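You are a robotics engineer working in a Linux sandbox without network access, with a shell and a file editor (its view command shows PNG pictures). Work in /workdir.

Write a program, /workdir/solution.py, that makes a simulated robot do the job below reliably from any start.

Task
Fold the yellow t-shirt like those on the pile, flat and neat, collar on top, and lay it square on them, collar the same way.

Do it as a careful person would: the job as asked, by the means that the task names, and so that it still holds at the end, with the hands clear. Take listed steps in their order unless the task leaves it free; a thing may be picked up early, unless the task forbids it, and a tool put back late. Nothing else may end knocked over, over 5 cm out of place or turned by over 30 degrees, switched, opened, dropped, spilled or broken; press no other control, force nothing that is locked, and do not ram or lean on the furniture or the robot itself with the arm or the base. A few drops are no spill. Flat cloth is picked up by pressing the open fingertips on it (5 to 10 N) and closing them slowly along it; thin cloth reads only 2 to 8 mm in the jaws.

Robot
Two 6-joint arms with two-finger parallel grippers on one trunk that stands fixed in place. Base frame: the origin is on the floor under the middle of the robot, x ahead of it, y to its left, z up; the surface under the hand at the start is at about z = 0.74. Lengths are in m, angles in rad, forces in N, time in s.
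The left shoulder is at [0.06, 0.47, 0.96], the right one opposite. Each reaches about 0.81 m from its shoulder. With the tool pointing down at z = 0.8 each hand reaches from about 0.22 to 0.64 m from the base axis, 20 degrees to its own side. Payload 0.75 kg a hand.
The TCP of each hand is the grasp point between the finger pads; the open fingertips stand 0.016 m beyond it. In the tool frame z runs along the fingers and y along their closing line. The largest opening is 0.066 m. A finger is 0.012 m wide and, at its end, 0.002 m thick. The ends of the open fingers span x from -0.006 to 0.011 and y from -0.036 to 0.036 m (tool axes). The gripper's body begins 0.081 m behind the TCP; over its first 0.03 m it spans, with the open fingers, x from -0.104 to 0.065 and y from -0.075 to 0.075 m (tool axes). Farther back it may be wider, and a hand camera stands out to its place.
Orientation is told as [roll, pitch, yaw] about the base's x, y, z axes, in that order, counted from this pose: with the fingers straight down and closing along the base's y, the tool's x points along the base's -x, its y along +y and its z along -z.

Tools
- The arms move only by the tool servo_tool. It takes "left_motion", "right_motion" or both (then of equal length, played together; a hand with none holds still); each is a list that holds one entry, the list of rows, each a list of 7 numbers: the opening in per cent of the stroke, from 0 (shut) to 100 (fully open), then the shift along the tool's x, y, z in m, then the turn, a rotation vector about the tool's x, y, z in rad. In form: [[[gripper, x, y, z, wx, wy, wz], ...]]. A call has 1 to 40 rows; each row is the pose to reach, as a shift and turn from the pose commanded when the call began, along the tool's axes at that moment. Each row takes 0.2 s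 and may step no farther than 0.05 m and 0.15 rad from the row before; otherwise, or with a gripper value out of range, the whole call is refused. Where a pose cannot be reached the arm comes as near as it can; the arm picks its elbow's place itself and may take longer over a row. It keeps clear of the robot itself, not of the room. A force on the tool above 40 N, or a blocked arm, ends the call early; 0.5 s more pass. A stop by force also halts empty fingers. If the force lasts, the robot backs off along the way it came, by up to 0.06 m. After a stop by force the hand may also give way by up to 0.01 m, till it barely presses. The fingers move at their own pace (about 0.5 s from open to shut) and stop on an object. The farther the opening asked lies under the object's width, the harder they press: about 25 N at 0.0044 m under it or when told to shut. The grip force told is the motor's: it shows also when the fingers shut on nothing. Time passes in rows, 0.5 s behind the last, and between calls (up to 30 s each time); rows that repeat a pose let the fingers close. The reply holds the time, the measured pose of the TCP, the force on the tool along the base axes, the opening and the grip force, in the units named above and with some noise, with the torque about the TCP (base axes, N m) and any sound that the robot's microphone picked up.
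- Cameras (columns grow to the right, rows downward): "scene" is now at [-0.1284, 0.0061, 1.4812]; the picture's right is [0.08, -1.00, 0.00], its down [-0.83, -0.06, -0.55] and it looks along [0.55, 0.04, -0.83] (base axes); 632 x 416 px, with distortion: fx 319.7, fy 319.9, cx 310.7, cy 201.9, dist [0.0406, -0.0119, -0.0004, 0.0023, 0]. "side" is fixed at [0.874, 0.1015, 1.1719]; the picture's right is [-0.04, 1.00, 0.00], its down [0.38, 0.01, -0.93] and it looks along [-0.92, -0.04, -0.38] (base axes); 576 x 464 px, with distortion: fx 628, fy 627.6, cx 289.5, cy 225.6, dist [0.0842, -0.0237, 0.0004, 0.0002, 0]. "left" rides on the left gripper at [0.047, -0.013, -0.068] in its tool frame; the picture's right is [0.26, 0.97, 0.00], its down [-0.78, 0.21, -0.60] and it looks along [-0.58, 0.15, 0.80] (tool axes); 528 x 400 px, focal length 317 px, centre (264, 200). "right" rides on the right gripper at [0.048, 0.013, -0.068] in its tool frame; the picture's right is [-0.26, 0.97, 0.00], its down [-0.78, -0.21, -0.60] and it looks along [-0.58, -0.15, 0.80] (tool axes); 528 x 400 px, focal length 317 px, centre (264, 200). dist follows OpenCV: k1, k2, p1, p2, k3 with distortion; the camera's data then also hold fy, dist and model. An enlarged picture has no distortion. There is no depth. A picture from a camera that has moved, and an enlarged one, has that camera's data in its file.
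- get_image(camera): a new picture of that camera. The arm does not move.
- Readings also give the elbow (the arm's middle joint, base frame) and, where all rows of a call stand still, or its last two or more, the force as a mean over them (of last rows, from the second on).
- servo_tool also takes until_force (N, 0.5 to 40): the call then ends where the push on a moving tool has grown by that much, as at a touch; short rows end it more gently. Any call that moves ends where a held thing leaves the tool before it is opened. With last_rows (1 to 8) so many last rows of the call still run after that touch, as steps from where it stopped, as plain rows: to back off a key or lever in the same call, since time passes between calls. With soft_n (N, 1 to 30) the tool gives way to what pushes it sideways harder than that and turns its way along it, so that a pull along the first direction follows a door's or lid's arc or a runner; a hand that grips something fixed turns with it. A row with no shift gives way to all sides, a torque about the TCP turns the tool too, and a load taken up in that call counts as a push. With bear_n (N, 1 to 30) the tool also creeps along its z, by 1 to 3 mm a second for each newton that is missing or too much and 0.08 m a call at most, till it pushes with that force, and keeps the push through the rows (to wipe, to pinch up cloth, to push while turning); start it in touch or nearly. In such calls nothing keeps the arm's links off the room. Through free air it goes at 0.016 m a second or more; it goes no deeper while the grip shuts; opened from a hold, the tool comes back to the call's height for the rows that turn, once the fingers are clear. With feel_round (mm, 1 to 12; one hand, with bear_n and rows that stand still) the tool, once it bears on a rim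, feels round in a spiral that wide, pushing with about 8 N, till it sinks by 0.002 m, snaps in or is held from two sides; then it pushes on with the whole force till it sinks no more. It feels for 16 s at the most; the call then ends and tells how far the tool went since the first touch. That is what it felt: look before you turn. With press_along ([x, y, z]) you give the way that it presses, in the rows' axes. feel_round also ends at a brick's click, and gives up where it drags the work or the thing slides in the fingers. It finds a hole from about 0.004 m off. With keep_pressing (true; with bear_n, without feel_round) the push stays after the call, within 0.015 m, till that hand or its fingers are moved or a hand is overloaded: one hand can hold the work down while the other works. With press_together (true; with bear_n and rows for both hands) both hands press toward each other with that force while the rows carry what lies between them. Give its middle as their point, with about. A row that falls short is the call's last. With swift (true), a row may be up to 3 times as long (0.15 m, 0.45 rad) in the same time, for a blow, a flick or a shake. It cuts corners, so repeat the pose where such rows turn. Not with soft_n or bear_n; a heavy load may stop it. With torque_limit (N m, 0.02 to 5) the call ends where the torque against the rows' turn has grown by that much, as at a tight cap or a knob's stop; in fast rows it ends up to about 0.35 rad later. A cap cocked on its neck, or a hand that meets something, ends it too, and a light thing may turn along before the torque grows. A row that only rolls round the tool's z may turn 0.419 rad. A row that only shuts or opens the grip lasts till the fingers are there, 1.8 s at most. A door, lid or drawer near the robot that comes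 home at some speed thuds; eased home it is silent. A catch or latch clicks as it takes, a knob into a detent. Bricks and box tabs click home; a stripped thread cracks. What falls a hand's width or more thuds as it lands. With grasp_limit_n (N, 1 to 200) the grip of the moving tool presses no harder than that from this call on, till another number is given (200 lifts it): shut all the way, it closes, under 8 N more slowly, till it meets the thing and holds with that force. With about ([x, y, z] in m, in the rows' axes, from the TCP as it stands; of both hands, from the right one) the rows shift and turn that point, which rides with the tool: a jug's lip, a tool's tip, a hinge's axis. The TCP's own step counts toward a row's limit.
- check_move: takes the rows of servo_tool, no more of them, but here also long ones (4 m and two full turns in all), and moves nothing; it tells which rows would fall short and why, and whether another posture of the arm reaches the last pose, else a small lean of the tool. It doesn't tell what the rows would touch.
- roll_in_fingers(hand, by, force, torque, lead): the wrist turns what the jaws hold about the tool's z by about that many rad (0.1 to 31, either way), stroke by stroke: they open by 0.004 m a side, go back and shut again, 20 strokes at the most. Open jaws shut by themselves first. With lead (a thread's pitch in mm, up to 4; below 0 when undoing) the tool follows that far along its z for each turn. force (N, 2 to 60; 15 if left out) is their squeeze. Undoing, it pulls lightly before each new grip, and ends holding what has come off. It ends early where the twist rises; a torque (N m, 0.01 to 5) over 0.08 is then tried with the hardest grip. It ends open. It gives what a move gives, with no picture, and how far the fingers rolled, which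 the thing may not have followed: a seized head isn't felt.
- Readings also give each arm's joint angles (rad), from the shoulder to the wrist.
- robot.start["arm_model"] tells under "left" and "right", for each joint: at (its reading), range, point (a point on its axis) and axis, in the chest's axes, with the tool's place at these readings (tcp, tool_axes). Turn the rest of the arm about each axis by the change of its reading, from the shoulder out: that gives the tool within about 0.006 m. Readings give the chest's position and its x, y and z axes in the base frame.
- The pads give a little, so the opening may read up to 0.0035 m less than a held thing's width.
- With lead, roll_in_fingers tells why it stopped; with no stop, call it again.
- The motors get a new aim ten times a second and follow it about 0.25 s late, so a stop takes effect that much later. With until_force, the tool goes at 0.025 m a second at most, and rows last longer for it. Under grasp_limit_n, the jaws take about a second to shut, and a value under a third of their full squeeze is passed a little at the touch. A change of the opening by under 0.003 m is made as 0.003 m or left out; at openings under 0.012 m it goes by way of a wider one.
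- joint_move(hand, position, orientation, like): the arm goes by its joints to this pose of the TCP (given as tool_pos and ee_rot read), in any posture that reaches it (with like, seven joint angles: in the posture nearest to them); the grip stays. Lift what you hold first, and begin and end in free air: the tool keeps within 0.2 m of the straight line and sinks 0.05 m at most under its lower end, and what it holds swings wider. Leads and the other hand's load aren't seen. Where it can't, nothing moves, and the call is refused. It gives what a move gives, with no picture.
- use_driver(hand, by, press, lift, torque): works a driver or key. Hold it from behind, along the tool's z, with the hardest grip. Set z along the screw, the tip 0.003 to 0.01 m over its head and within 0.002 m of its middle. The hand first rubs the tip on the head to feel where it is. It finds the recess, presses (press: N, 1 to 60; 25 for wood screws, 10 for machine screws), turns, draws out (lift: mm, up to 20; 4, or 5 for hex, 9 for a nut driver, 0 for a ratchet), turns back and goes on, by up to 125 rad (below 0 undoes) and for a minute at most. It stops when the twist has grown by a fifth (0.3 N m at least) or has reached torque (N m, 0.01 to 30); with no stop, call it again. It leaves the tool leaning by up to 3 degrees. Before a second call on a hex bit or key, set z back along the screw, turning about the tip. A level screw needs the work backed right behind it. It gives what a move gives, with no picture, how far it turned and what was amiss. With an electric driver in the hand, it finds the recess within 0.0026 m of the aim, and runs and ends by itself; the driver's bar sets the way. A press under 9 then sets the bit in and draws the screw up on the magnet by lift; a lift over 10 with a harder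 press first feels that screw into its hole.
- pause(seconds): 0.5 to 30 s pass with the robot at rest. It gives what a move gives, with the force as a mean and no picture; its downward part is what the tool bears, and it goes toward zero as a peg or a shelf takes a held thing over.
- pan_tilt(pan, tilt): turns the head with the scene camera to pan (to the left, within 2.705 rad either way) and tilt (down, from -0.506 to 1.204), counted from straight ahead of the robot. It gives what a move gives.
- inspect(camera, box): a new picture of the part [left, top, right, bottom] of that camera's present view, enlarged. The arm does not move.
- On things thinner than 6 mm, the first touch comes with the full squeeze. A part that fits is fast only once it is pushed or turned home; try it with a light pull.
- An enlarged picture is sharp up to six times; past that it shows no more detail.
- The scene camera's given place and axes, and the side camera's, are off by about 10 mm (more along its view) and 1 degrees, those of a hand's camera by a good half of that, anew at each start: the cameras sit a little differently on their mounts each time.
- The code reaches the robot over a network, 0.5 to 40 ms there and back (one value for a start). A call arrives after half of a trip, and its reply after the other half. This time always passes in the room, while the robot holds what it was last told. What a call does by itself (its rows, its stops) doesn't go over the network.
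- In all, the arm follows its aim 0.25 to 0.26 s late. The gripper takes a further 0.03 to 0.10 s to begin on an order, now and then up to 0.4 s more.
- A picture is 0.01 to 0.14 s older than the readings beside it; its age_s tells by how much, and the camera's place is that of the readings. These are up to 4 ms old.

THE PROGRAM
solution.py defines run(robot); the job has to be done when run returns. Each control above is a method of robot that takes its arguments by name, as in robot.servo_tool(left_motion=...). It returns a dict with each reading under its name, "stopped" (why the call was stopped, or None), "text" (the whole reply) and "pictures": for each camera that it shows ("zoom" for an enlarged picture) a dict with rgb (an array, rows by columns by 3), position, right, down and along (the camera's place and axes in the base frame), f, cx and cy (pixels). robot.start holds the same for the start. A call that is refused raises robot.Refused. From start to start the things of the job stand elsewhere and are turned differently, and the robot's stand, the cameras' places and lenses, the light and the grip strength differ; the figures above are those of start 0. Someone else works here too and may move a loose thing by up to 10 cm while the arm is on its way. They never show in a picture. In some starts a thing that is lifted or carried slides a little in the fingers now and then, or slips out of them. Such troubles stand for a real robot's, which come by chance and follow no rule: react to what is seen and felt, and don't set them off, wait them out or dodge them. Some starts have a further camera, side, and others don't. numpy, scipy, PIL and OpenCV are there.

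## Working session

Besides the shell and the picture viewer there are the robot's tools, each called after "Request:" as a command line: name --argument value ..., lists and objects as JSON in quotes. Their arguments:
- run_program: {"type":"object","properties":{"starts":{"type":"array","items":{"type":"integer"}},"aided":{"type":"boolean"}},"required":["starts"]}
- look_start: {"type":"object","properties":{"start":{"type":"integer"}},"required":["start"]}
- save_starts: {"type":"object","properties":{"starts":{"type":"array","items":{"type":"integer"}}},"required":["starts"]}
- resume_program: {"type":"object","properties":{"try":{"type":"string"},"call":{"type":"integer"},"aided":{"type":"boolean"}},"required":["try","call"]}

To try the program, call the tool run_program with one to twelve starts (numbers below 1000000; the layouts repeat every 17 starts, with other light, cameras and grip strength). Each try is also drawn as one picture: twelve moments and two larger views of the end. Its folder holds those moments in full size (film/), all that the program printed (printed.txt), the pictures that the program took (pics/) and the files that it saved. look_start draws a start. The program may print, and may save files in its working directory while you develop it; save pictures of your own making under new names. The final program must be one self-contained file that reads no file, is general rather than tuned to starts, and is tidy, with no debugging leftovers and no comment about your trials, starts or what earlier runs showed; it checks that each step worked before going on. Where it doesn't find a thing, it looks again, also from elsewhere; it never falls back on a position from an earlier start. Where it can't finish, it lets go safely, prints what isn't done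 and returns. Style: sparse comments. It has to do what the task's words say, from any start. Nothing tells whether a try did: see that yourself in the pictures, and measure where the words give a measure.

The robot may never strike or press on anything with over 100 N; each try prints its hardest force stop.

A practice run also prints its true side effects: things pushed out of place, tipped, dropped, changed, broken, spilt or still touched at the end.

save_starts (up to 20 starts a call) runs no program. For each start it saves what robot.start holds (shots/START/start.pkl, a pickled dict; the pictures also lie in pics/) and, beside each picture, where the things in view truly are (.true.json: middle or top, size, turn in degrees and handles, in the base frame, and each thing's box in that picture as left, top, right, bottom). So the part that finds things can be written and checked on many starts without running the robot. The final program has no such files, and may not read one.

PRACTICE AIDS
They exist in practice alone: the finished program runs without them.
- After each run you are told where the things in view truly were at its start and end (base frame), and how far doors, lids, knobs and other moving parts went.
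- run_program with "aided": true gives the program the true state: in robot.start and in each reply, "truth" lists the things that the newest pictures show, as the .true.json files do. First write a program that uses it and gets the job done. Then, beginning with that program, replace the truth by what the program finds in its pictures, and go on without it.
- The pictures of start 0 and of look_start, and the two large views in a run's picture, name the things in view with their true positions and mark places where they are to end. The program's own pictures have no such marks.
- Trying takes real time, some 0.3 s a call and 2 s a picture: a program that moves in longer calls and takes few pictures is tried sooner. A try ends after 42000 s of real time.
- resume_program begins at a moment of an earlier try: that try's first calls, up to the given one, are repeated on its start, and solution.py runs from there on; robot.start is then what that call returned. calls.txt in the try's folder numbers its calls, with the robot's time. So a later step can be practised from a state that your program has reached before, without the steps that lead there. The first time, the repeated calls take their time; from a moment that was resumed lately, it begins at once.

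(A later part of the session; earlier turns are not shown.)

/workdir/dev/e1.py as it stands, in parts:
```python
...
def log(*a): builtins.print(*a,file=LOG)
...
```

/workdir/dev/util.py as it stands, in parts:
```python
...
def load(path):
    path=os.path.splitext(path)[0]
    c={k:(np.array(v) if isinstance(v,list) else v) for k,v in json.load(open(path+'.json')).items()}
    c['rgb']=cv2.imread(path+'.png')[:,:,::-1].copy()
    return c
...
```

View /workdir/dev/s.png

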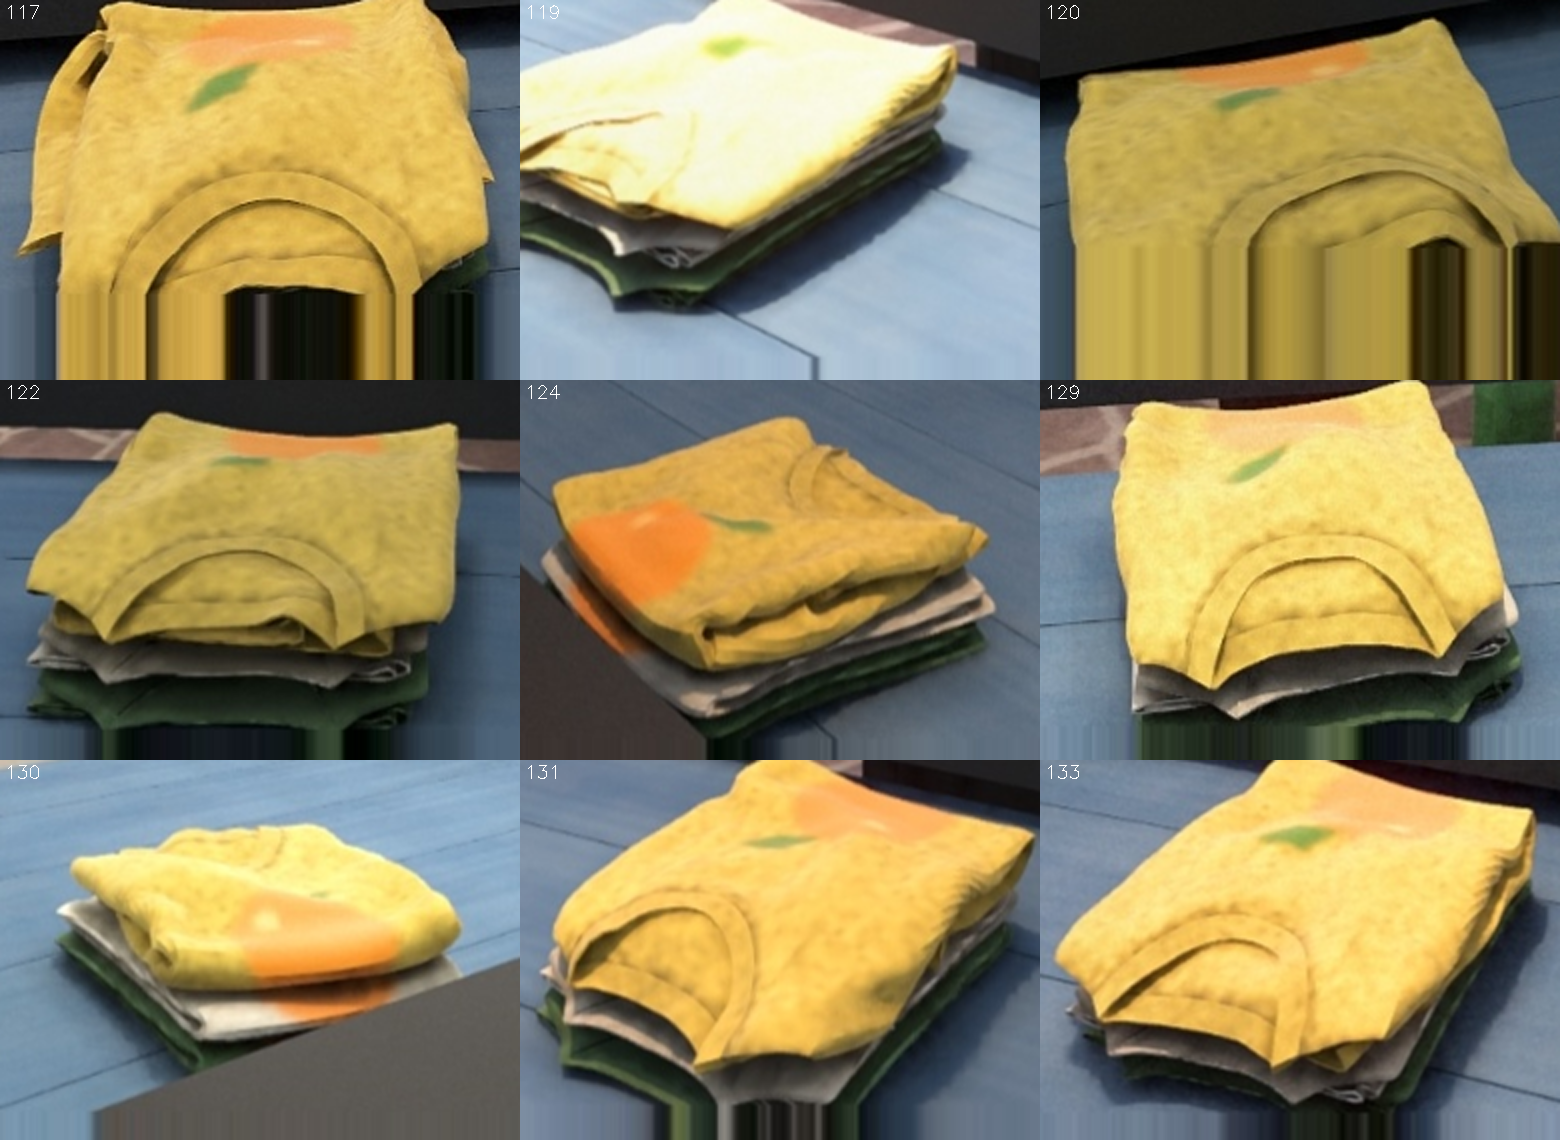

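```bash
cd /workdir/runs; python3 - <<'E'
import re,glob
for f in sorted(glob.glob('/workdir/runs/02[68]_start*/log.txt')):
    L=open(f).read().split('\n')
    for i,l in enumerate(L):
        if l.startswith('on pile'):
            b=[k for k in L[:i] if k.startswith('   bundle')]
            j=next((n for n in range(i+1,len(L)) if L[n].startswith('FAILED')),len(L))
            e=[k for k in L[i:j] if k.startswith('   bundle')]
            sh=lambda k:re.sub(r'np.float64|[()\[\],]','',re.search(r'\] -?\d+ (.*) leaf',k)[1]).replace('fill ','').replace('out ','')
            print(f[14:26],'|',sh(b[-2]),'|',sh(b[-1]),'|',sh(e[-1]) if e else '','|',l.split('edges')[1].replace('0.0','.0').replace(' ',''))
E
```

```text
026_start100 | 0.223 0.213 0.891 0.002 0.005 | 0.223 0.213 0.891 0.002 0.005 | 0.226 0.212 0.894 0.003 0.006 | [[.001,-.016],[-.002,.007]]
026_start102 | 0.217 0.185 0.917 0.003 0.002 | 0.217 0.185 0.917 0.003 0.002 | 0.228 0.188 0.893 0.002 0.003 | [[.006,.004],[-.007,-.003]]
026_start103 | 0.217 0.198 0.906 0.004 0.006 | 0.217 0.198 0.906 0.004 0.006 | 0.214 0.216 0.909 0.006 0.005 | [[.005,-.006],[-.006,.004]]
026_start104 | 0.214 0.205 0.91 0.004 0.006 | 0.214 0.205 0.91 0.004 0.006 | 0.213 0.217 0.905 0.003 0.007 | [[.013,-.007],[-.001,.007]]
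026_start105 | 0.216 0.211 0.901 0.006 0.004 | 0.216 0.211 0.901 0.006 0.004 | 0.217 0.225 0.891 0.005 0.005 | [[.008,-.011],[.001,.009]]
026_start106 | 0.217 0.197 0.908 0.002 0.005 | 0.217 0.197 0.908 0.002 0.005 | 0.218 0.211 0.895 0.001 0.005 | [[.002,-.004],[-.009,.005]]
026_start107 | 0.22  0.198 0.91 0.002 0.006 | 0.22  0.198 0.91 0.002 0.006 | 0.223 0.203 0.896 0.002 0.003 | [[.005,-.009],[-.004,.001]]
026_start108 | 0.22  0.207 0.911 0.004 0.002 | 0.22  0.207 0.911 0.004 0.002 | 0.221 0.204 0.914 0.003 0.002 | [[.005,-.007],[-.003,.01]]
026_start109 | 0.219 0.197 0.909 0.002 0.004 | 0.219 0.197 0.909 0.002 0.004 | 0.221 0.192 0.902 0.002 0.005 | [[.006,-.001],[-.003,.007]]
026_start110 | 0.221 0.207 0.915 0.002 0.003 | 0.221 0.207 0.915 0.002 0.003 | 0.222 0.225 0.901 0.001 0.004 | [[.002,-.01],[-.003,.005]]
026_start111 | 0.224 0.2   0.898 0.003 0.002 | 0.224 0.2   0.898 0.003 0.002 | 0.219 0.215 0.9 0.004 0.005 | [[.002,-.006],[-.004,.006]]
028_start117 | 0.228 0.212 0.872 0.004 0.01 | 0.228 0.212 0.872 0.004 0.01 | 0.229 0.209 0.873 0.006 0.007 | [[-.0,-.018],[-.002,.004]]
028_start118 | 0.217 0.199 0.887 0.002 0.005 | 0.217 0.199 0.887 0.002 0.005 |  | [[.005,-.006],[-.008,.002]]
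028_start119 | 0.216 0.204 0.895 0.002 0.006 | 0.216 0.204 0.895 0.002 0.006 |  | [[.005,-.009],[-.007,.006]]
028_start119 | 0.22  0.208 0.893 0.002 0.003 | 0.22  0.208 0.893 0.002 0.003 | 0.224 0.206 0.902 0.006 0.002 | [[.005,-.006],[-.004,.011]]
028_start120 | 0.214 0.195 0.928 0.002 0.001 | 0.214 0.195 0.928 0.002 0.001 | 0.213 0.212 0.908 0.002 0.002 | [[.007,.001],[-.005,.007]]
028_start122 | 0.22  0.204 0.896 0.0 0.005 | 0.22  0.204 0.896 0.0 0.005 | 0.219 0.206 0.912 0.003 0.005 | [[.005,-.005],[-.003,.007]]
028_start124 | 0.218 0.188 0.916 0.0 0.004 | 0.218 0.188 0.916 0.0 0.004 | 0.216 0.197 0.915 0.005 0.002 | [[.004,.005],[-.008,.003]]
028_start129 | 0.219 0.203 0.902 0.002 0.004 | 0.219 0.203 0.902 0.002 0.004 |  | [[.008,-.008],[-.002,.005]]
028_start129 | 0.217 0.187 0.901 0.003 0.004 | 0.217 0.187 0.901 0.003 0.004 | 0.219 0.197 0.873 0.008 0.003 | [[.001,-.001],[-.009,.0]]
028_start130 | 0.226 0.191 0.891 0.002 0.004 | 0.226 0.191 0.891 0.002 0.004 | 0.229 0.187 0.896 0.001 0.004 | [[.001,-.004],[.004,-.001]]
028_start131 | 0.219 0.206 0.914 0.002 0.003 | 0.219 0.206 0.914 0.002 0.003 |  | [[.002,-.006],[-.008,.009]]
028_start131 | 0.224 0.199 0.868 0.006 0.001 | 0.224 0.199 0.868 0.006 0.001 | 0.226 0.198 0.855 0.008 0.002 | [[-.002,-.004],[-.003,.005]]
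028_start133 | 0.216 0.201 0.897 0.003 0.006 | 0.216 0.201 0.897 0.003 0.006 |  | [[.008,-.015],[-.0,.0]]
028_start133 | 0.221 0.207 0.887 0.007 0.004 | 0.221 0.207 0.887 0.007 0.004 | 0.221 0.204 0.899 0.005 0.002 | [[-.005,-.01],[-.006,.001]]
```

```bash
cd /workdir/runs; grep -h "flat score" 02[68]_start*/log.txt | awk '{print}' | sort -k3,3n | cut -c1-70 | column -c 200; grep -n -B22 -A4 "^STOP t=55[0-9]" 028_start126/log.txt | cut -c1-200
```

```text
707-shut t=530.6 real=14130  
708-     l [0.4014, 0.1817, 0.766] err [ -4  -1 -12] rerr 0.02 F [5.4, -4.7, -5.6] w 0.004 6.6
709-     truth [[0.656, 0.032, 0.754], [0.661, -0.036, 0.759], [0.325, -0.134, 0.758], [0.353, 0.08, 0.763]] neck [0.263, 0.02, 0.742] open 0.57 top 0.793 [([0.393, -0.471], -113.0), ([0.392, -0.463],
710-v45_fold_flap area 0.0674
711-   flap from -0.12 0.169 at [-0.102 -0.029] edge 0.096
712-   set down left off [-1.  1.] z 0.7675036702006558
713-     truth [[0.655, 0.03, 0.758], [0.661, -0.036, 0.759], [0.325, -0.134, 0.758], [0.347, 0.04, 0.766]] neck [0.258, 0.009, 0.743] open 0.55 top 0.789 [([0.393, -0.471], -113.0), ([0.392, -0.463],
714-v46_fold_sides area 0.0829
715-   profile left [70, 71, 72, 75, 78, 78, 77, 72]
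716-   profile right [163, 194, 182, 159, 132, 113, 91, 72]
717-down t=540.7 real=14249  
718-     r [0.3919, -0.1386, 0.7593] err [ 0  3 10] rerr 0.01 F [-7.6, -7.8, 24.0] w 0.0295 0.0
719-shut t=542.6 real=14293  
720-     r [0.3861, -0.1457, 0.7621] err [ -6  -4 -17] rerr 0.03 F [4.0, 3.6, -4.0] w 0.004 26.1
721-     truth [[0.655, 0.03, 0.758], [0.651, -0.018, 0.764], [0.328, -0.032, 0.779], [0.346, 0.04, 0.766]] neck [0.258, 0.009, 0.742] open 0.47 top 0.789 [([0.392, -0.463], -115.0), ([0.393, -0.471],
722-v47_fold_flap area 0.0464
723-   flap from -0.122 0.159 at [-0.105  0.044] edge 0.11
724-   set down right off [ 2. -2.] z 0.7636122003841798
725-     truth [[0.658, 0.027, 0.758], [0.651, -0.022, 0.763], [0.328, 0.029, 0.761], [0.349, 0.078, 0.765]] neck [0.263, 0.039, 0.743] open 0.46 top 0.79 [([0.393, -0.471], -113.0), ([0.392, -0.463],
726-v48_fold_sides area 0.0693
727-   profile left [102, 104, 102, 99, 97, 94, 87, 76]
728-   profile right [70, 71, 71, 77, 84, 84, 81, 72]
729:STOP t=553.5 real=14437 stopped in row 2 (right hand): the force on the tool passed its limit at 40 N (the readings are from after the stop); the commanded pose is now the measured one 
730-     l [0.3102, 0.119, 0.7611] err [0 0 0] rerr 0.00 F [0.2, -0.7, 0.8] w 0.04 0.0
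731-     r [0.2938, -0.0501, 0.764] err [0 0 0] rerr 0.00 F [-4.0, -2.5, 3.8] w 0.0392 0.0
732-FAILED a move was stopped
733-     truth [[0.658, 0.027, 0.758], [0.651, -0.022, 0.763], [0.328, 0.029, 0.761], [0.349, 0.078, 0.765]] neck [0.263, 0.039, 0.743] open 0.46 top 0.791 [([0.393, -0.471], -113.0), ([0.392, -0.463]bash: column: command not found
```

```bash
cd /workdir/runs; python3 - <<'E'
import json,glob
T=json.load(open('028_start117/v37_bundle.json')); print(json.dumps(T['all'])[:2500])
E
tail -12 028_start117/printed.txt | cut -c1-600; grep -h "flat score" 02[68]_start*/log.txt | sort -k3,3n | cut -c12-60 | paste - - - | cut -c1-170
```

```text
[{"name": "yellow t-shirt", "centre": [0.329, -0.015, 0.795], "corners": [[0.248, -0.11, 0.816], [0.454, -0.088, 0.786], [0.447, 0.078, 0.787], [0.226, 0.063, 0.805]], "top_z": 0.821, "own_corners": [[0.389, 0.031, 0.793], [0.407, -0.07, 0.791], [0.321, 0.023, 0.791], [0.338, -0.012, 0.805]], "lies_open": 0.31, "neck": [0.453, -0.011, 0.782]}]
[ WARN:0@1280.928] global loadsave.cpp:1063 imwrite_ Unsupported depth image for selected encoder is fallbacked to CV_8U.
Setback: forced at gate 1
Done: the folded shirt lies on the pile.
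0.46 yoke 0.43 [0.697 0.065] 14	0.46 yoke 0.72 [0.383 0.146] 153	0.49 yoke 0.51 [ 0.297 -0.041] -174
0.52 yoke 0.67 [0.289 0.021] 173	0.52 yoke 0.83 [0.436 0.148] 109	0.53 yoke 0.73 [0.367 0.119] 151
0.55 yoke 0.6 [0.343 0.159] 151	0.65 yoke 1.0 [0.247 0.001] 180	0.66 yoke 0.98 [0.244 0.023] 177
0.66 yoke 0.99 [0.244 0.012] 178	0.66 yoke 0.99 [0.249 0.042] 175	0.66 yoke 0.99 [0.25  0.019] 177
0.67 yoke 0.98 [0.247 0.001] 180	0.67 yoke 0.99 [ 0.243 -0.008] -179	0.68 yoke 0.97 [0.25  0.001] -180
0.68 yoke 0.99 [ 0.246 -0.   ] 180	0.68 yoke 0.99 [0.244 0.003] 179	0.69 yoke 0.99 [ 0.247 -0.006] -179
0.7 yoke 0.99 [0.245 0.005] 179	0.73 yoke 0.98 [0.247 0.013] 178	0.73 yoke 0.99 [ 0.243 -0.021] -176
0.74 yoke 0.97 [0.249 0.036] 177	0.74 yoke 0.98 [0.309 0.101] 164	0.78 yoke 0.98 [0.255 0.029] 178
0.78 yoke 0.99 [ 0.256 -0.012] -179	0.79 yoke 0.97 [ 0.249 -0.015] -177	0.79 yoke 0.99 [ 0.248 -0.008] -180
0.8 yoke 0.98 [ 0.247 -0.017] -177	0.81 yoke 0.99 [0.246 0.017] 178	0.81 yoke 0.99 [0.247 0.009] 179
0.82 yoke 0.98 [ 0.24  -0.001] -179	0.82 yoke 0.98 [0.245 0.003] -180	0.82 yoke 1.0 [0.276 0.045] 173
0.83 yoke 0.99 [0.271 0.016] 178	0.84 yoke 0.97 [0.246 0.023] 177	0.84 yoke 0.97 [0.251 0.086] 171
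0.85 yoke 0.84 [0.243 0.001] 179	0.85 yoke 0.95 [0.241 0.026] 176	0.85 yoke 0.99 [0.249 0.071] 172
0.87 yoke 0.98 [0.244 0.006] 179		
```

```bash
cd /workdir/runs; python3 - <<'E'
import json,glob,re,numpy as np
for d in sorted(glob.glob('/workdir/runs/026_start*')):
    out=[]
    for f in sorted(glob.glob(d+'/v*_bundle.json')):
        T=json.load(open(f))['truth']
        if T: out.append('%.3f'%(T['top_z']-(0.74 if T['centre'][2]<0.775 else 0.782)))
    f=sorted(glob.glob(d+'/v*_bundle.json'))[-1]; T=json.load(open(f))['truth']
    print(d[-3:],' '.join(out),'| centre z',T['centre'][2],'corner z',[c[2] for c in T['corners']],'neck',T['neck'][2],T['lies_open'])
E
ls shots 2>/dev/null | head -2; ls /workdir /workdir/shots | head -20; cat /workdir/shots/1000/pics/*scene*.true.json | head -c 1500
```

```text
100 0.050 0.050 0.041 0.041 0.041 0.042 0.042 | centre z 0.795 corner z [0.776, 0.787, 0.785, 0.809] neck 0.795 0.29
101 0.044 | centre z 0.756 corner z [0.763, 0.751, 0.749, 0.76] neck 0.742 0.27
102 0.045 0.045 0.039 0.039 0.039 0.039 0.039 | centre z 0.797 corner z [0.787, 0.786, 0.799, 0.8] neck 0.796 0.26
103 0.042 0.042 0.037 0.037 0.037 0.037 | centre z 0.797 corner z [0.799, 0.803, 0.794, 0.803] neck 0.793 0.28
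104 0.050 0.050 0.049 0.049 0.049 0.049 | centre z 0.797 corner z [0.795, 0.799, 0.795, 0.797] neck 0.799 0.27
105 0.045 0.045 0.042 0.042 0.042 0.041 | centre z 0.796 corner z [0.807, 0.793, 0.785, 0.805] neck 0.797 0.29
106 0.048 0.048 0.042 0.042 0.042 0.042 | centre z 0.797 corner z [0.808, 0.786, 0.805, 0.805] neck 0.787 0.28
107 0.042 0.042 0.037 0.037 0.037 0.037 | centre z 0.795 corner z [0.793, 0.788, 0.81, 0.8] neck 0.786 0.28
108 0.046 0.046 0.037 0.037 0.038 0.040 | centre z 0.796 corner z [0.802, 0.797, 0.802, 0.808] neck 0.783 0.29
109 0.044 0.044 0.042 0.042 0.041 0.041 0.042 | centre z 0.796 corner z [0.801, 0.788, 0.802, 0.792] neck 0.784 0.28
110 0.049 0.049 0.040 0.040 0.041 0.041 | centre z 0.796 corner z [0.808, 0.801, 0.783, 0.801] neck 0.783 0.3
111 0.043 0.043 0.038 0.038 0.038 0.038 | centre z 0.797 corner z [0.805, 0.792, 0.801, 0.801] neck 0.785 0.29
/workdir:
__pycache__
dev
pics
runs
shots
solution.py
start0

/workdir/shots:
0
1
10
1000
1001
1002
1003
1004
1005
1006
{"time_s": 0.0, "things": [{"name": "yellow t-shirt", "centre": [0.363, 0.149, 0.768], "corners": [[0.328, 0.042, 0.751], [0.469, 0.081, 0.747], [0.385, 0.246, 0.778], [0.287, 0.241, 0.753]], "top_z": 0.813, "own_corners": [[0.304, 0.177, 0.742], [0.317, 0.086, 0.742], [0.342, 0.054, 0.741], [0.334, 0.237, 0.741]], "lies_open": 0.2, "neck": [0.458, 0.111, 0.742], "box": [328, 153, 400, 207]}, {"name": "folded white t-shirt", "centre": [0.406, -0.255, 0.771], "size": [0.189, 0.229, 0.021], "yaw": -57.0, "tilt": 0, "foot_top_z": [0.761, 0.782], "box": [465, 198, 558, 277]}, {"name": "folded green t-shirt", "centre": [0.402, -0.256, 0.75], "size": [0.189, 0.229, 0.021], "yaw": -59.0, "tilt": 0, "foot_top_z": [0.738, 0.762], "box": [462, 207, 549, 281]}]}
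```

```bash
cd /workdir/runs; grep -v -E "^(chest|head pan|left joints|left_|right_elbow|     truth)" 028_start118/log.txt | awk '/flat score 0.74/{p=1} p' | sed -n '28,125p' | cut -c1-200; grep -n "joint_move" 028_start118/calls.txt
```

```text
down t=366.2 real=8445  
     l [0.3869, 0.1829, 0.7629] err [ 2 -3  5] rerr 0.01 F [-0.9, 1.3, 5.6] w 0.0403 0.1
     r [0.3317, 0.0146, 0.7627] err [0 0 5] rerr 0.00 F [-2.2, -3.1, 2.6] w 0.0396 0.1
down t=366.9 real=8488  
     l [0.3871, 0.1831, 0.7628] err [ 2 -2  7] rerr 0.01 F [-0.8, 1.9, 8.0] w 0.0403 0.2
     r [0.3323, 0.0148, 0.7608] err [ 0  1 12] rerr 0.00 F [-7.5, -13.6, 14.0] w 0.0403 2.0
nipped t=369.9 real=8665  
     l [0.3795, 0.1694, 0.7699] err [  0   1 -10] rerr 0.01 F [2.5, -2.8, -5.3] w 0.003 31.5
     r [0.3374, 0.0276, 0.7675] err [ -1  -4 -11] rerr 0.02 F [2.1, 3.3, -4.8] w 0.004 10.1
v42_fold_half area 0.0426
hem end -0.38 goal [ 0.697 -0.023] from [0.363 0.098] span 0.172
landed t=375.6 real=9028  
     l [0.7018, 0.0564, 0.8293] err [-3 -6 -7] rerr 0.03 F [-11.0, 6.3, 3.6] w 0.003 31.5
     r [0.6502, -0.1018, 0.7782] err [-4  7  3] rerr 0.01 F [-10.5, -3.2, 3.7] w 0.004 10.3
SHORT 12 1.7999999999999545 
right joints allow a turn about the tool's z of: [0.524, -5.585]
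SHORT 8 1.2000000000000455 ]
right joints allow a turn about the tool's z of: [0.175, -5.76]
PARK STOP t=378.6 real=9130  
     l [0.6548, 0.0796, 0.8713] err [0 0 0] rerr 0.00 F [7.8, -5.9, -6.4] w 0.0366 0.0
     r [0.5844, -0.187, 0.8971] err [0 0 0] rerr 0.00 F [6.7, 1.9, -2.8] w 0.0356 0.0
SHORT 2 0.7999999999999545 oulder); short by 0.052 m and 0.297 rad)
right joints allow a turn about the tool's z of: [0.0, -6.109]
PARK STOP t=381.4 real=9143  
     l [0.6538, 0.0836, 0.8766] err [0 0 0] rerr 0.00 F [8.5, -5.9, -5.2] w 0.0396 0.1
     r [0.5532, -0.2222, 0.919] err [0 0 0] rerr 0.00 F [6.9, 1.8, -3.0] w 0.0389 0.1
SHORT 16 1.0 houlder); short by 0.011 m and 0.07 rad)
right joints allow a turn about the tool's z of: [0.0, -6.109]
PARK STOP t=382.4 real=9149  
     l [0.6515, 0.0871, 0.8769] err [0 0 0] rerr 0.00 F [9.4, -5.5, -5.5] w 0.0396 0.1
     r [0.5451, -0.2307, 0.9213] err [0 0 0] rerr 0.00 F [7.9, 2.1, -3.7] w 0.0389 0.0
FLIPPED [0.564, 0.904, 0.0, 1.333, 3.065, 0.487, 0.808]
v44_bundle area 0.0356
   bundle [ 0.661 -0.006] -23 [0.214 0.213] fill 0.768 out [np.float64(0.01), np.float64(0.009)] leaf 139 [-0.021 -0.028]
v45_folded
   bundle [ 0.661 -0.006] -23 [0.214 0.213] fill 0.768 out [np.float64(0.01), np.float64(0.009)] leaf 139 [-0.021 -0.028]
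   bundle [ 0.661 -0.006] -23 [0.214 0.213] fill 0.768 out [np.float64(0.01), np.float64(0.009)] leaf 139 [-0.021 -0.028]
FLAW the folded shirt is not the size of the others
FAILED the folded shirt is not the size of the others
SHORT 7 1.0 ulder); short by 0.054 m and 0.332 rad)
right joints allow a turn about the tool's z of: [0.0, -6.109]
PARK STOP t=389.0 real=9187  
     l [0.2885, 0.4194, 1.113] err [0 0 0] rerr 0.00 F [2.2, -0.9, 3.2] w 0.0396 0.0
     r [0.5366, -0.2401, 0.9313] err [0 0 0] rerr 0.00 F [6.0, 3.4, -2.6] w 0.0389 0.1
SHORT 8 0.8999999999999773 oulder); short by 0.05 m and 0.297 rad)
right joints allow a turn about the tool's z of: [0.0, -6.109]
PARK STOP t=389.9 real=9192  
     l [0.2906, 0.4211, 1.108] err [0 0 0] rerr 0.00 F [4.0, -0.4, 4.2] w 0.0396 0.0
     r [0.5325, -0.2448, 0.933] err [0 0 0] rerr 0.00 F [7.5, 1.6, -2.5] w 0.0389 0.0
SHORT 14 1.0 oulder); short by 0.02 m and 0.122 rad)
right joints allow a turn about the tool's z of: [0.0, -6.109]
PARK STOP t=390.9 real=9198  
     l [0.2907, 0.4212, 1.1038] err [0 0 0] rerr 0.00 F [3.3, -1.0, 3.8] w 0.0396 0.1
     r [0.5255, -0.2517, 0.9347] err [0 0 0] rerr 0.00 F [7.3, 1.2, -2.4] w 0.0389 0.1
v46_spread area 0.0367
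[]
   pile size [0.221 0.182] 1680
hem score 0.56
sleeve score 0.71
down t=395.7 real=9296  
     l [0.5968, 0.062, 0.7628] err [ 8 -2 14] rerr 0.03 F [2.3, -3.6, 10.2] w 0.036 0.1
shut t=397.9 real=9438  
     l [0.5854, 0.0678, 0.7914] err [ -4   3 -21] rerr 0.03 F [10.6, -9.2, -4.1] w 0.004 30.7
v47_spread area 0.0458
length 0.2981258329477729
SHORT 7 1.0 ulder); short by 0.051 m and 0.314 rad)
right joints allow a turn about the tool's z of: [0.0, -6.109]
PARK STOP t=406.6 real=9876  
     l [0.4312, 0.4229, 0.9037] err [0 0 0] rerr 0.00 F [6.8, -0.6, -1.0] w 0.0399 0.0
     r [0.5184, -0.2594, 0.9364] err [0 0 0] rerr 0.00 F [6.3, 2.3, -2.9] w 0.0389 0.0
SHORT 7 1.0 oulder); short by 0.06 m and 0.332 rad)
right joints allow a turn about the tool's z of: [0.0, -6.109]
PARK STOP t=407.6 real=9881  
     l [0.4053, 0.4191, 0.9306] err [0 0 0] rerr 0.00 F [8.2, -0.8, -1.1] w 0.0399 0.0
     r [0.5147, -0.2634, 0.9368] err [0 0 0] rerr 0.00 F [6.9, 2.1, -1.1] w 0.0389 0.0
SHORT 13 1.0 ulder); short by 0.024 m and 0.157 rad)
right joints allow a turn about the tool's z of: [0.0, -6.109]
PARK STOP t=408.6 real=9886  
     l [0.3971, 0.4197, 0.9441] err [0 0 0] rerr 0.00 F [6.1, 0.0, -0.5] w 0.0399 0.1
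     r [0.5115, -0.2662, 0.9385] err [0 0 0] rerr 0.00 F [6.2, 1.2, -3.1] w 0.0389 0.0
v48_spread area 0.0477
['drawn']
   pile size [0.221 0.182] 1681
hem score 0.72
sleeve score 0.71
down t=412.7 real=9946  
     l [0.3318, 0.1709, 0.7568] err [3 3 6] rerr 0.02 F [-0.4, -1.2, 9.0] w 0.0356 0.1
shut t=414.8 real=10053  
     l [0.3259, 0.1773, 0.8006] err [-3  9 -6] rerr 0.02 F [0.5, 0.3, -4.9] w 0.0036 29.9
v49_spread area 0.0631
length 0.45989266065762574
SHORT 6 1.3000000000000114 the arm can: row 1 (row 1: joint 6 at its end (1 is at the shoulder); short by 0.068 m and 0.297 rad)
right joints allow a turn about the tool's z of: [0.175, -6.283]
STOP t=421.5 real=10312  
     l [0.4637, 0.4222, 0.7784] err [4 2 9] rerr 0.02 F [0.2, 0.3, 3.4] w 0.0023 26.0
     r [0.5035, -0.2581, 0.934] err [0 0 0] rerr 0.00 F [5.7, 1.4, -1.6] w 0.0389 0.1
setback a move was stopped
SHORT 7 1.1000000000000227 der); short by 0.053 m and 0.314 rad)
370:370 386.6 s joint_move
425:425 449.6 s joint_move
```

```bash
cd /workdir/runs; sed -n '364,378p;420,430p' 028_start118/calls.txt; grep -n "FLIPPED" 028_start118/log.txt; grep -v -E "^(chest|head pan|left joints|left_|right_elbow|     truth)" 028_start118/log.txt | awk '/FLIPPED/{n++} n==2' | head -12 | cut -c1-200; cat ../dev/exp27.py; cat 027_start*/printed.txt | cut -c1-260 | head -40; python3 - <<'E'
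import pickle
s=pickle.load(open('/workdir/shots/1000/start.pkl','rb'))
for j in s['arm_model']['right']['joints'] if 'joints' in s['arm_model']['right'] else s['arm_model']['right'].items(): print(j)
E
```

```text
364 375.6 s inspect
365 377.4 s servo_tool
366 378.6 s servo_tool
367 380.6 s servo_tool
368 381.4 s servo_tool
369 382.4 s servo_tool
370 386.6 s joint_move
371 386.6 s get_image
372 386.8 s inspect
373 386.9 s check_move
374 387.0 s inspect
375 387.1 s get_image
376 388.0 s servo_tool
377 389.0 s servo_tool
378 389.9 s servo_tool
420 441.2 s servo_tool
421 442.4 s servo_tool
422 443.3 s servo_tool
423 444.4 s servo_tool
424 445.7 s servo_tool
425 449.6 s joint_move
426 449.7 s get_image
427 449.8 s inspect
428 450.0 s check_move
429 452.3 s servo_tool
430 453.6 s servo_tool
385:FLIPPED [0.564, 0.904, 0.0, 1.333, 3.065, 0.487, 0.808]
560:FLIPPED [0.707, -0.054, 0.0, 2.014, 2.824, -0.935, 3.063]
FLIPPED [0.707, -0.054, 0.0, 2.014, 2.824, -0.935, 3.063]
v52_spread area 0.0639
['drawn']
   pile size [0.221 0.182] 1673
hem score 0.6
sleeve score 0.68
down t=453.6 real=10942  
     l [0.2888, 0.0264, 0.7561] err [8 3 8] rerr 0.02 F [-0.2, 1.9, 12.8] w 0.0366 1.4
shut t=455.8 real=11018  
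     l [0.2815, 0.0298, 0.7922] err [  0   7 -14] rerr 0.03 F [0.0, -0.7, -4.3] w 0.003 30.9
v53_spread area 0.0718
length 0.44071105965510926


def run(robot):
    job = Job(robot); a = job.arms
    job.calibrate()
    def rolled(yaw):
        goal = A(0.683, 0.012); half = 0.075 * way(yaw + np.pi / 2)
        def leg(xy, z, r): return {'spin': 0.25, **{h: job.place(h, xy + SIDE[h] * half, TABLE + z, edge_tool(h, yaw + 0.15 * r * SIDE[h], 0.9 + 0.1 * r, 2.75 * r * SIDE[h])) for h in HANDS}}
        a.go([leg(A(0.32, 0.03), 0.2, 0.1), leg(A(0.4, 0.03), 0.17, 0.4), leg(A(0.5, 0.03), 0.17, 0.65), leg(A(0.62, 0.02), 0.15, 0.87), leg(goal, 0.1, 1.0), leg(goal, 0.04, 1.0)], step=0.06, swift=True)
        st(a, 'rolled')
    def joints(tag): log(tag, round(a.r['t'], 1), [a.r[h + '_joint angles'] for h in HANDS])
    for yaw in (-0.16, 0.16):
        rolled(yaw); joints('at goal'); job.unclasp(); joints('new unclasp')
        rolled(yaw); a.go({h: (a.aim(h)[0] + A(-0.03, 0.04 * SIDE[h], 0.05),) for h in HANDS})
        try: job.park()
        except robot.Refused as e: log('REFUSED', e)
        joints('old unclasp'); st(a, 'parked')
    for xy, yaw in ((A(0.3, -0.48), 1.5), (A(0.38, -0.05), -1.5), (A(0.33, -0.4), 0)):
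        R = tool(nearest_yaw('right', xy, yaw), 0.33 * way(yaw))
        if gap_to(job.find_pile(), xy) < 0.06 or sample(near_to(job.look().mask, 30), xy): continue
        job.touch_down({'right': (lift(xy, TABLE + 0.01) - 0.016 * R[:, 2], R)}, 100 * STROKE, 10); log('level', job.tip_height('right')); job.park()
('at', [0.97878, 0.63251, 0.0, 0.85015, 0.00087, 1.67744, 0.97494])
('range', [[-3.05433, 3.05433], [-1.81514, 1.22173], [0.0, 0.0], [0.03491, 3.10669], [-3.05433, 3.05433], [-1.8326, 2.19911], [-3.05433, 3.05433]])
('point', [[0.06, -0.47, -0.0481], [0.06, -0.47, 0.0], [0.06, -0.47, 0.0], [0.1858, -0.283, 0.2067], [0.297, -0.1177, 0.2243], [0.3526, -0.035, 0.2331], [0.3514, -0.0366, 0.1284]])
('axis', [[0.0, 0.0, 1.0], [-0.8298, 0.5581, 0.0], [0.0, 0.0, 0.0], [-0.8298, 0.5581, 0.0], [0.5559, 0.8266, 0.088], [-0.8298, 0.558, 0.0009], [-0.0111, -0.0149, -0.9998]])
('slides', [False, False, False, False, False, False, False])
('tcp', [0.3504, -0.038, 0.0334])
('tool_axes', [[-0.9999, -0.003, 0.0103], [-0.0032, 0.9999, -0.0148], [-0.0103, -0.0149, -0.9998]])
```

```bash
cd /workdir/runs; ls 028_start118/pics | sed -n '1,400p' | grep -E "^(0|1)(9|0|1|2)" | tr '\n' ' ' | cut -c1-900; echo; grep -E "FLIPPED|unclasp|REFUSED|parked" -A0 027_start*/log.txt | cut -c1-230 | head -24;  grep -v -E "^(chest|head pan|left joints|left_|right_elbow|     truth)" 028_start118/log.txt | awk '/FLIPPED/{n++} n==2' | grep -E "^     r|STOP" | head -5 | cut -c1-200; grep -c "" 028_start118/calls.txt; grep -i "refus" 028_start118/calls.txt
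```

```text
000_left.json 000_left.png 000_right.json 000_right.png 000_scene.json 000_scene.png 000_side.json 000_side.png 003_scene.json 003_scene.png 006_zoom.json 006_zoom.png 007_zoom.json 007_zoom.png 010_zoom.json 010_zoom.png 011_zoom.json 011_zoom.png 015_zoom.json 015_zoom.png 016_zoom.json 016_zoom.png 019_zoom.json 019_zoom.png 020_zoom.json 020_zoom.png 024_zoom.json 024_zoom.png 025_zoom.json 025_zoom.png 028_zoom.json 028_zoom.png 029_zoom.json 029_zoom.png 090_zoom.json 090_zoom.png 097_scene.json 097_scene.png 098_zoom.json 098_zoom.png 103_scene.json 103_scene.png 104_zoom.json 104_zoom.png 112_scene.json 112_scene.png 113_zoom.json 113_zoom.png 118_scene.json 118_scene.png 119_zoom.json 119_zoom.png 126_zoom.json 126_zoom.png 128_zoom.json 128_zoom.png 129_scene.json 129_scene.png 190_scene.json 190_scene.png 191_zoom.json 191_zoom.png 197_zoom.json 197_zoom.png 198_scene.json 198

027_start112/log.txt:new unclasp 33.0 [[0.19, -0.407, 0.0, 1.92, 0.047, 1.609, 0.211], [-0.119, -0.415, 0.0, 1.927, -0.052, 1.618, -0.138]]
--
027_start112/log.txt:FLIPPED [-0.093, -0.412, 0.0, 1.95, 3.037, -1.6, 3.023]
027_start112/log.txt:old unclasp 46.9 [[0.187, -0.398, 0.0, 1.922, 0.037, 1.607, 0.204], [-0.131, -0.415, 0.0, 1.932, 0.002, 1.641, -0.127]]
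027_start112/log.txt:parked t=46.9 real=149  
--
027_start112/log.txt:new unclasp 58.8 [[0.215, -0.387, 0.0, 1.904, 0.044, 1.609, 0.237], [-0.096, -0.405, 0.0, 1.915, -0.068, 1.616, -0.12]]
--
027_start112/log.txt:old unclasp 68.3 [[0.182, -0.393, 0.0, 1.906, 0.042, 1.618, 0.201], [-0.124, -0.394, 0.0, 1.899, -0.068, 1.625, -0.147]]
027_start112/log.txt:parked t=68.3 real=211  
--
027_start113/log.txt:new unclasp 31.8 [[0.176, -0.403, 0.0, 1.918, 0.112, 1.623, 0.215], [-0.119, -0.408, 0.0, 1.923, -0.016, 1.611, -0.127]]
--
027_start113/log.txt:FLIPPED [-0.068, -0.422, 0.0, 1.932, 3.06, -1.616, 3.058]
027_start113/log.txt:old unclasp 47.2 [[0.176, -0.396, 0.0, 1.904, 0.101, 1.634, 0.213], [-0.127, -0.417, 0.0, 1.932, 0.0, 1.635, -0.124]]
027_start113/log.txt:parked t=47.2 real=147  
--
027_start113/log.txt:new unclasp 58.4 [[0.171, -0.403, 0.0, 1.899, 0.11, 1.641, 0.215], [-0.105, -0.414, 0.0, 1.918, -0.037, 1.62, -0.122]]
--
027_start113/log.txt:old unclasp 67.8 [[0.162, -0.393, 0.0, 1.904, 0.101, 1.635, 0.199], [-0.108, -0.41, 0.0, 1.916, -0.04, 1.628, -0.126]]
027_start113/log.txt:parked t=67.8 real=207  
--
027_start114/log.txt:new unclasp 31.5 [[0.192, -0.394, 0.0, 1.906, 0.0, 1.627, 0.199], [-0.164, -0.398, 0.0, 1.899, 0.068, 1.632, -0.145]]
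--
     r [0.292, 0.0371, 0.7579] err [ 8 -4 10] rerr 0.02 F [-1.8, -4.4, 13.3] w 0.036 0.1
     r [0.2856, 0.0319, 0.786] err [  1  -9 -22] rerr 0.05 F [-0.4, 0.7, -3.5] w 0.0033 29.3
     r [0.2462, -0.038, 0.7586] err [11 -3  7] rerr 0.02 F [-0.4, -3.1, 13.4] w 0.0356 0.0
     r [0.2382, -0.0433, 0.7948] err [  3  -8 -14] rerr 0.04 F [4.7, 9.1, -4.2] w 0.003 30.9
     r [0.5578, -0.0673, 0.755] err [ 8 -6 10] rerr 0.02 F [1.5, -0.2, 7.0] w 0.0297 0.2
526
```

```bash
cd /workdir/runs/028_start118; ls pics | grep -E "^(36|37|38|42)" | grep png | tr '\n' ' '; python3 - <<'E'
import cv2,glob,numpy as np
fs=[f for f in sorted(glob.glob('pics/*_scene.png')) if 360<=int(f[5:8])<=430]
print(fs)
ims=[cv2.imread(f) for f in fs[:6]]
for im,f in zip(ims,fs): cv2.putText(im,f,(4,18),0,.6,(255,255,255),1)
while len(ims)<6: ims.append(ims[0]*0)
cv2.imwrite('/workdir/dev/s.png',np.vstack([np.hstack(ims[:3]),np.hstack(ims[3:])]))
E
```

```text
360_zoom.png 365_scene.png 366_zoom.png 372_scene.png 373_zoom.png 378_scene.png 379_zoom.png 385_zoom.png 387_zoom.png 388_scene.png 389_zoom.png 422_scene.png 423_zoom.png 429_scene.png ['pics/365_scene.png', 'pics/372_scene.png', 'pics/378_scene.png', 'pics/388_scene.png', 'pics/399_scene.png', 'pics/408_scene.png', 'pics/415_scene.png', 'pics/422_scene.png', 'pics/429_scene.png']
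```

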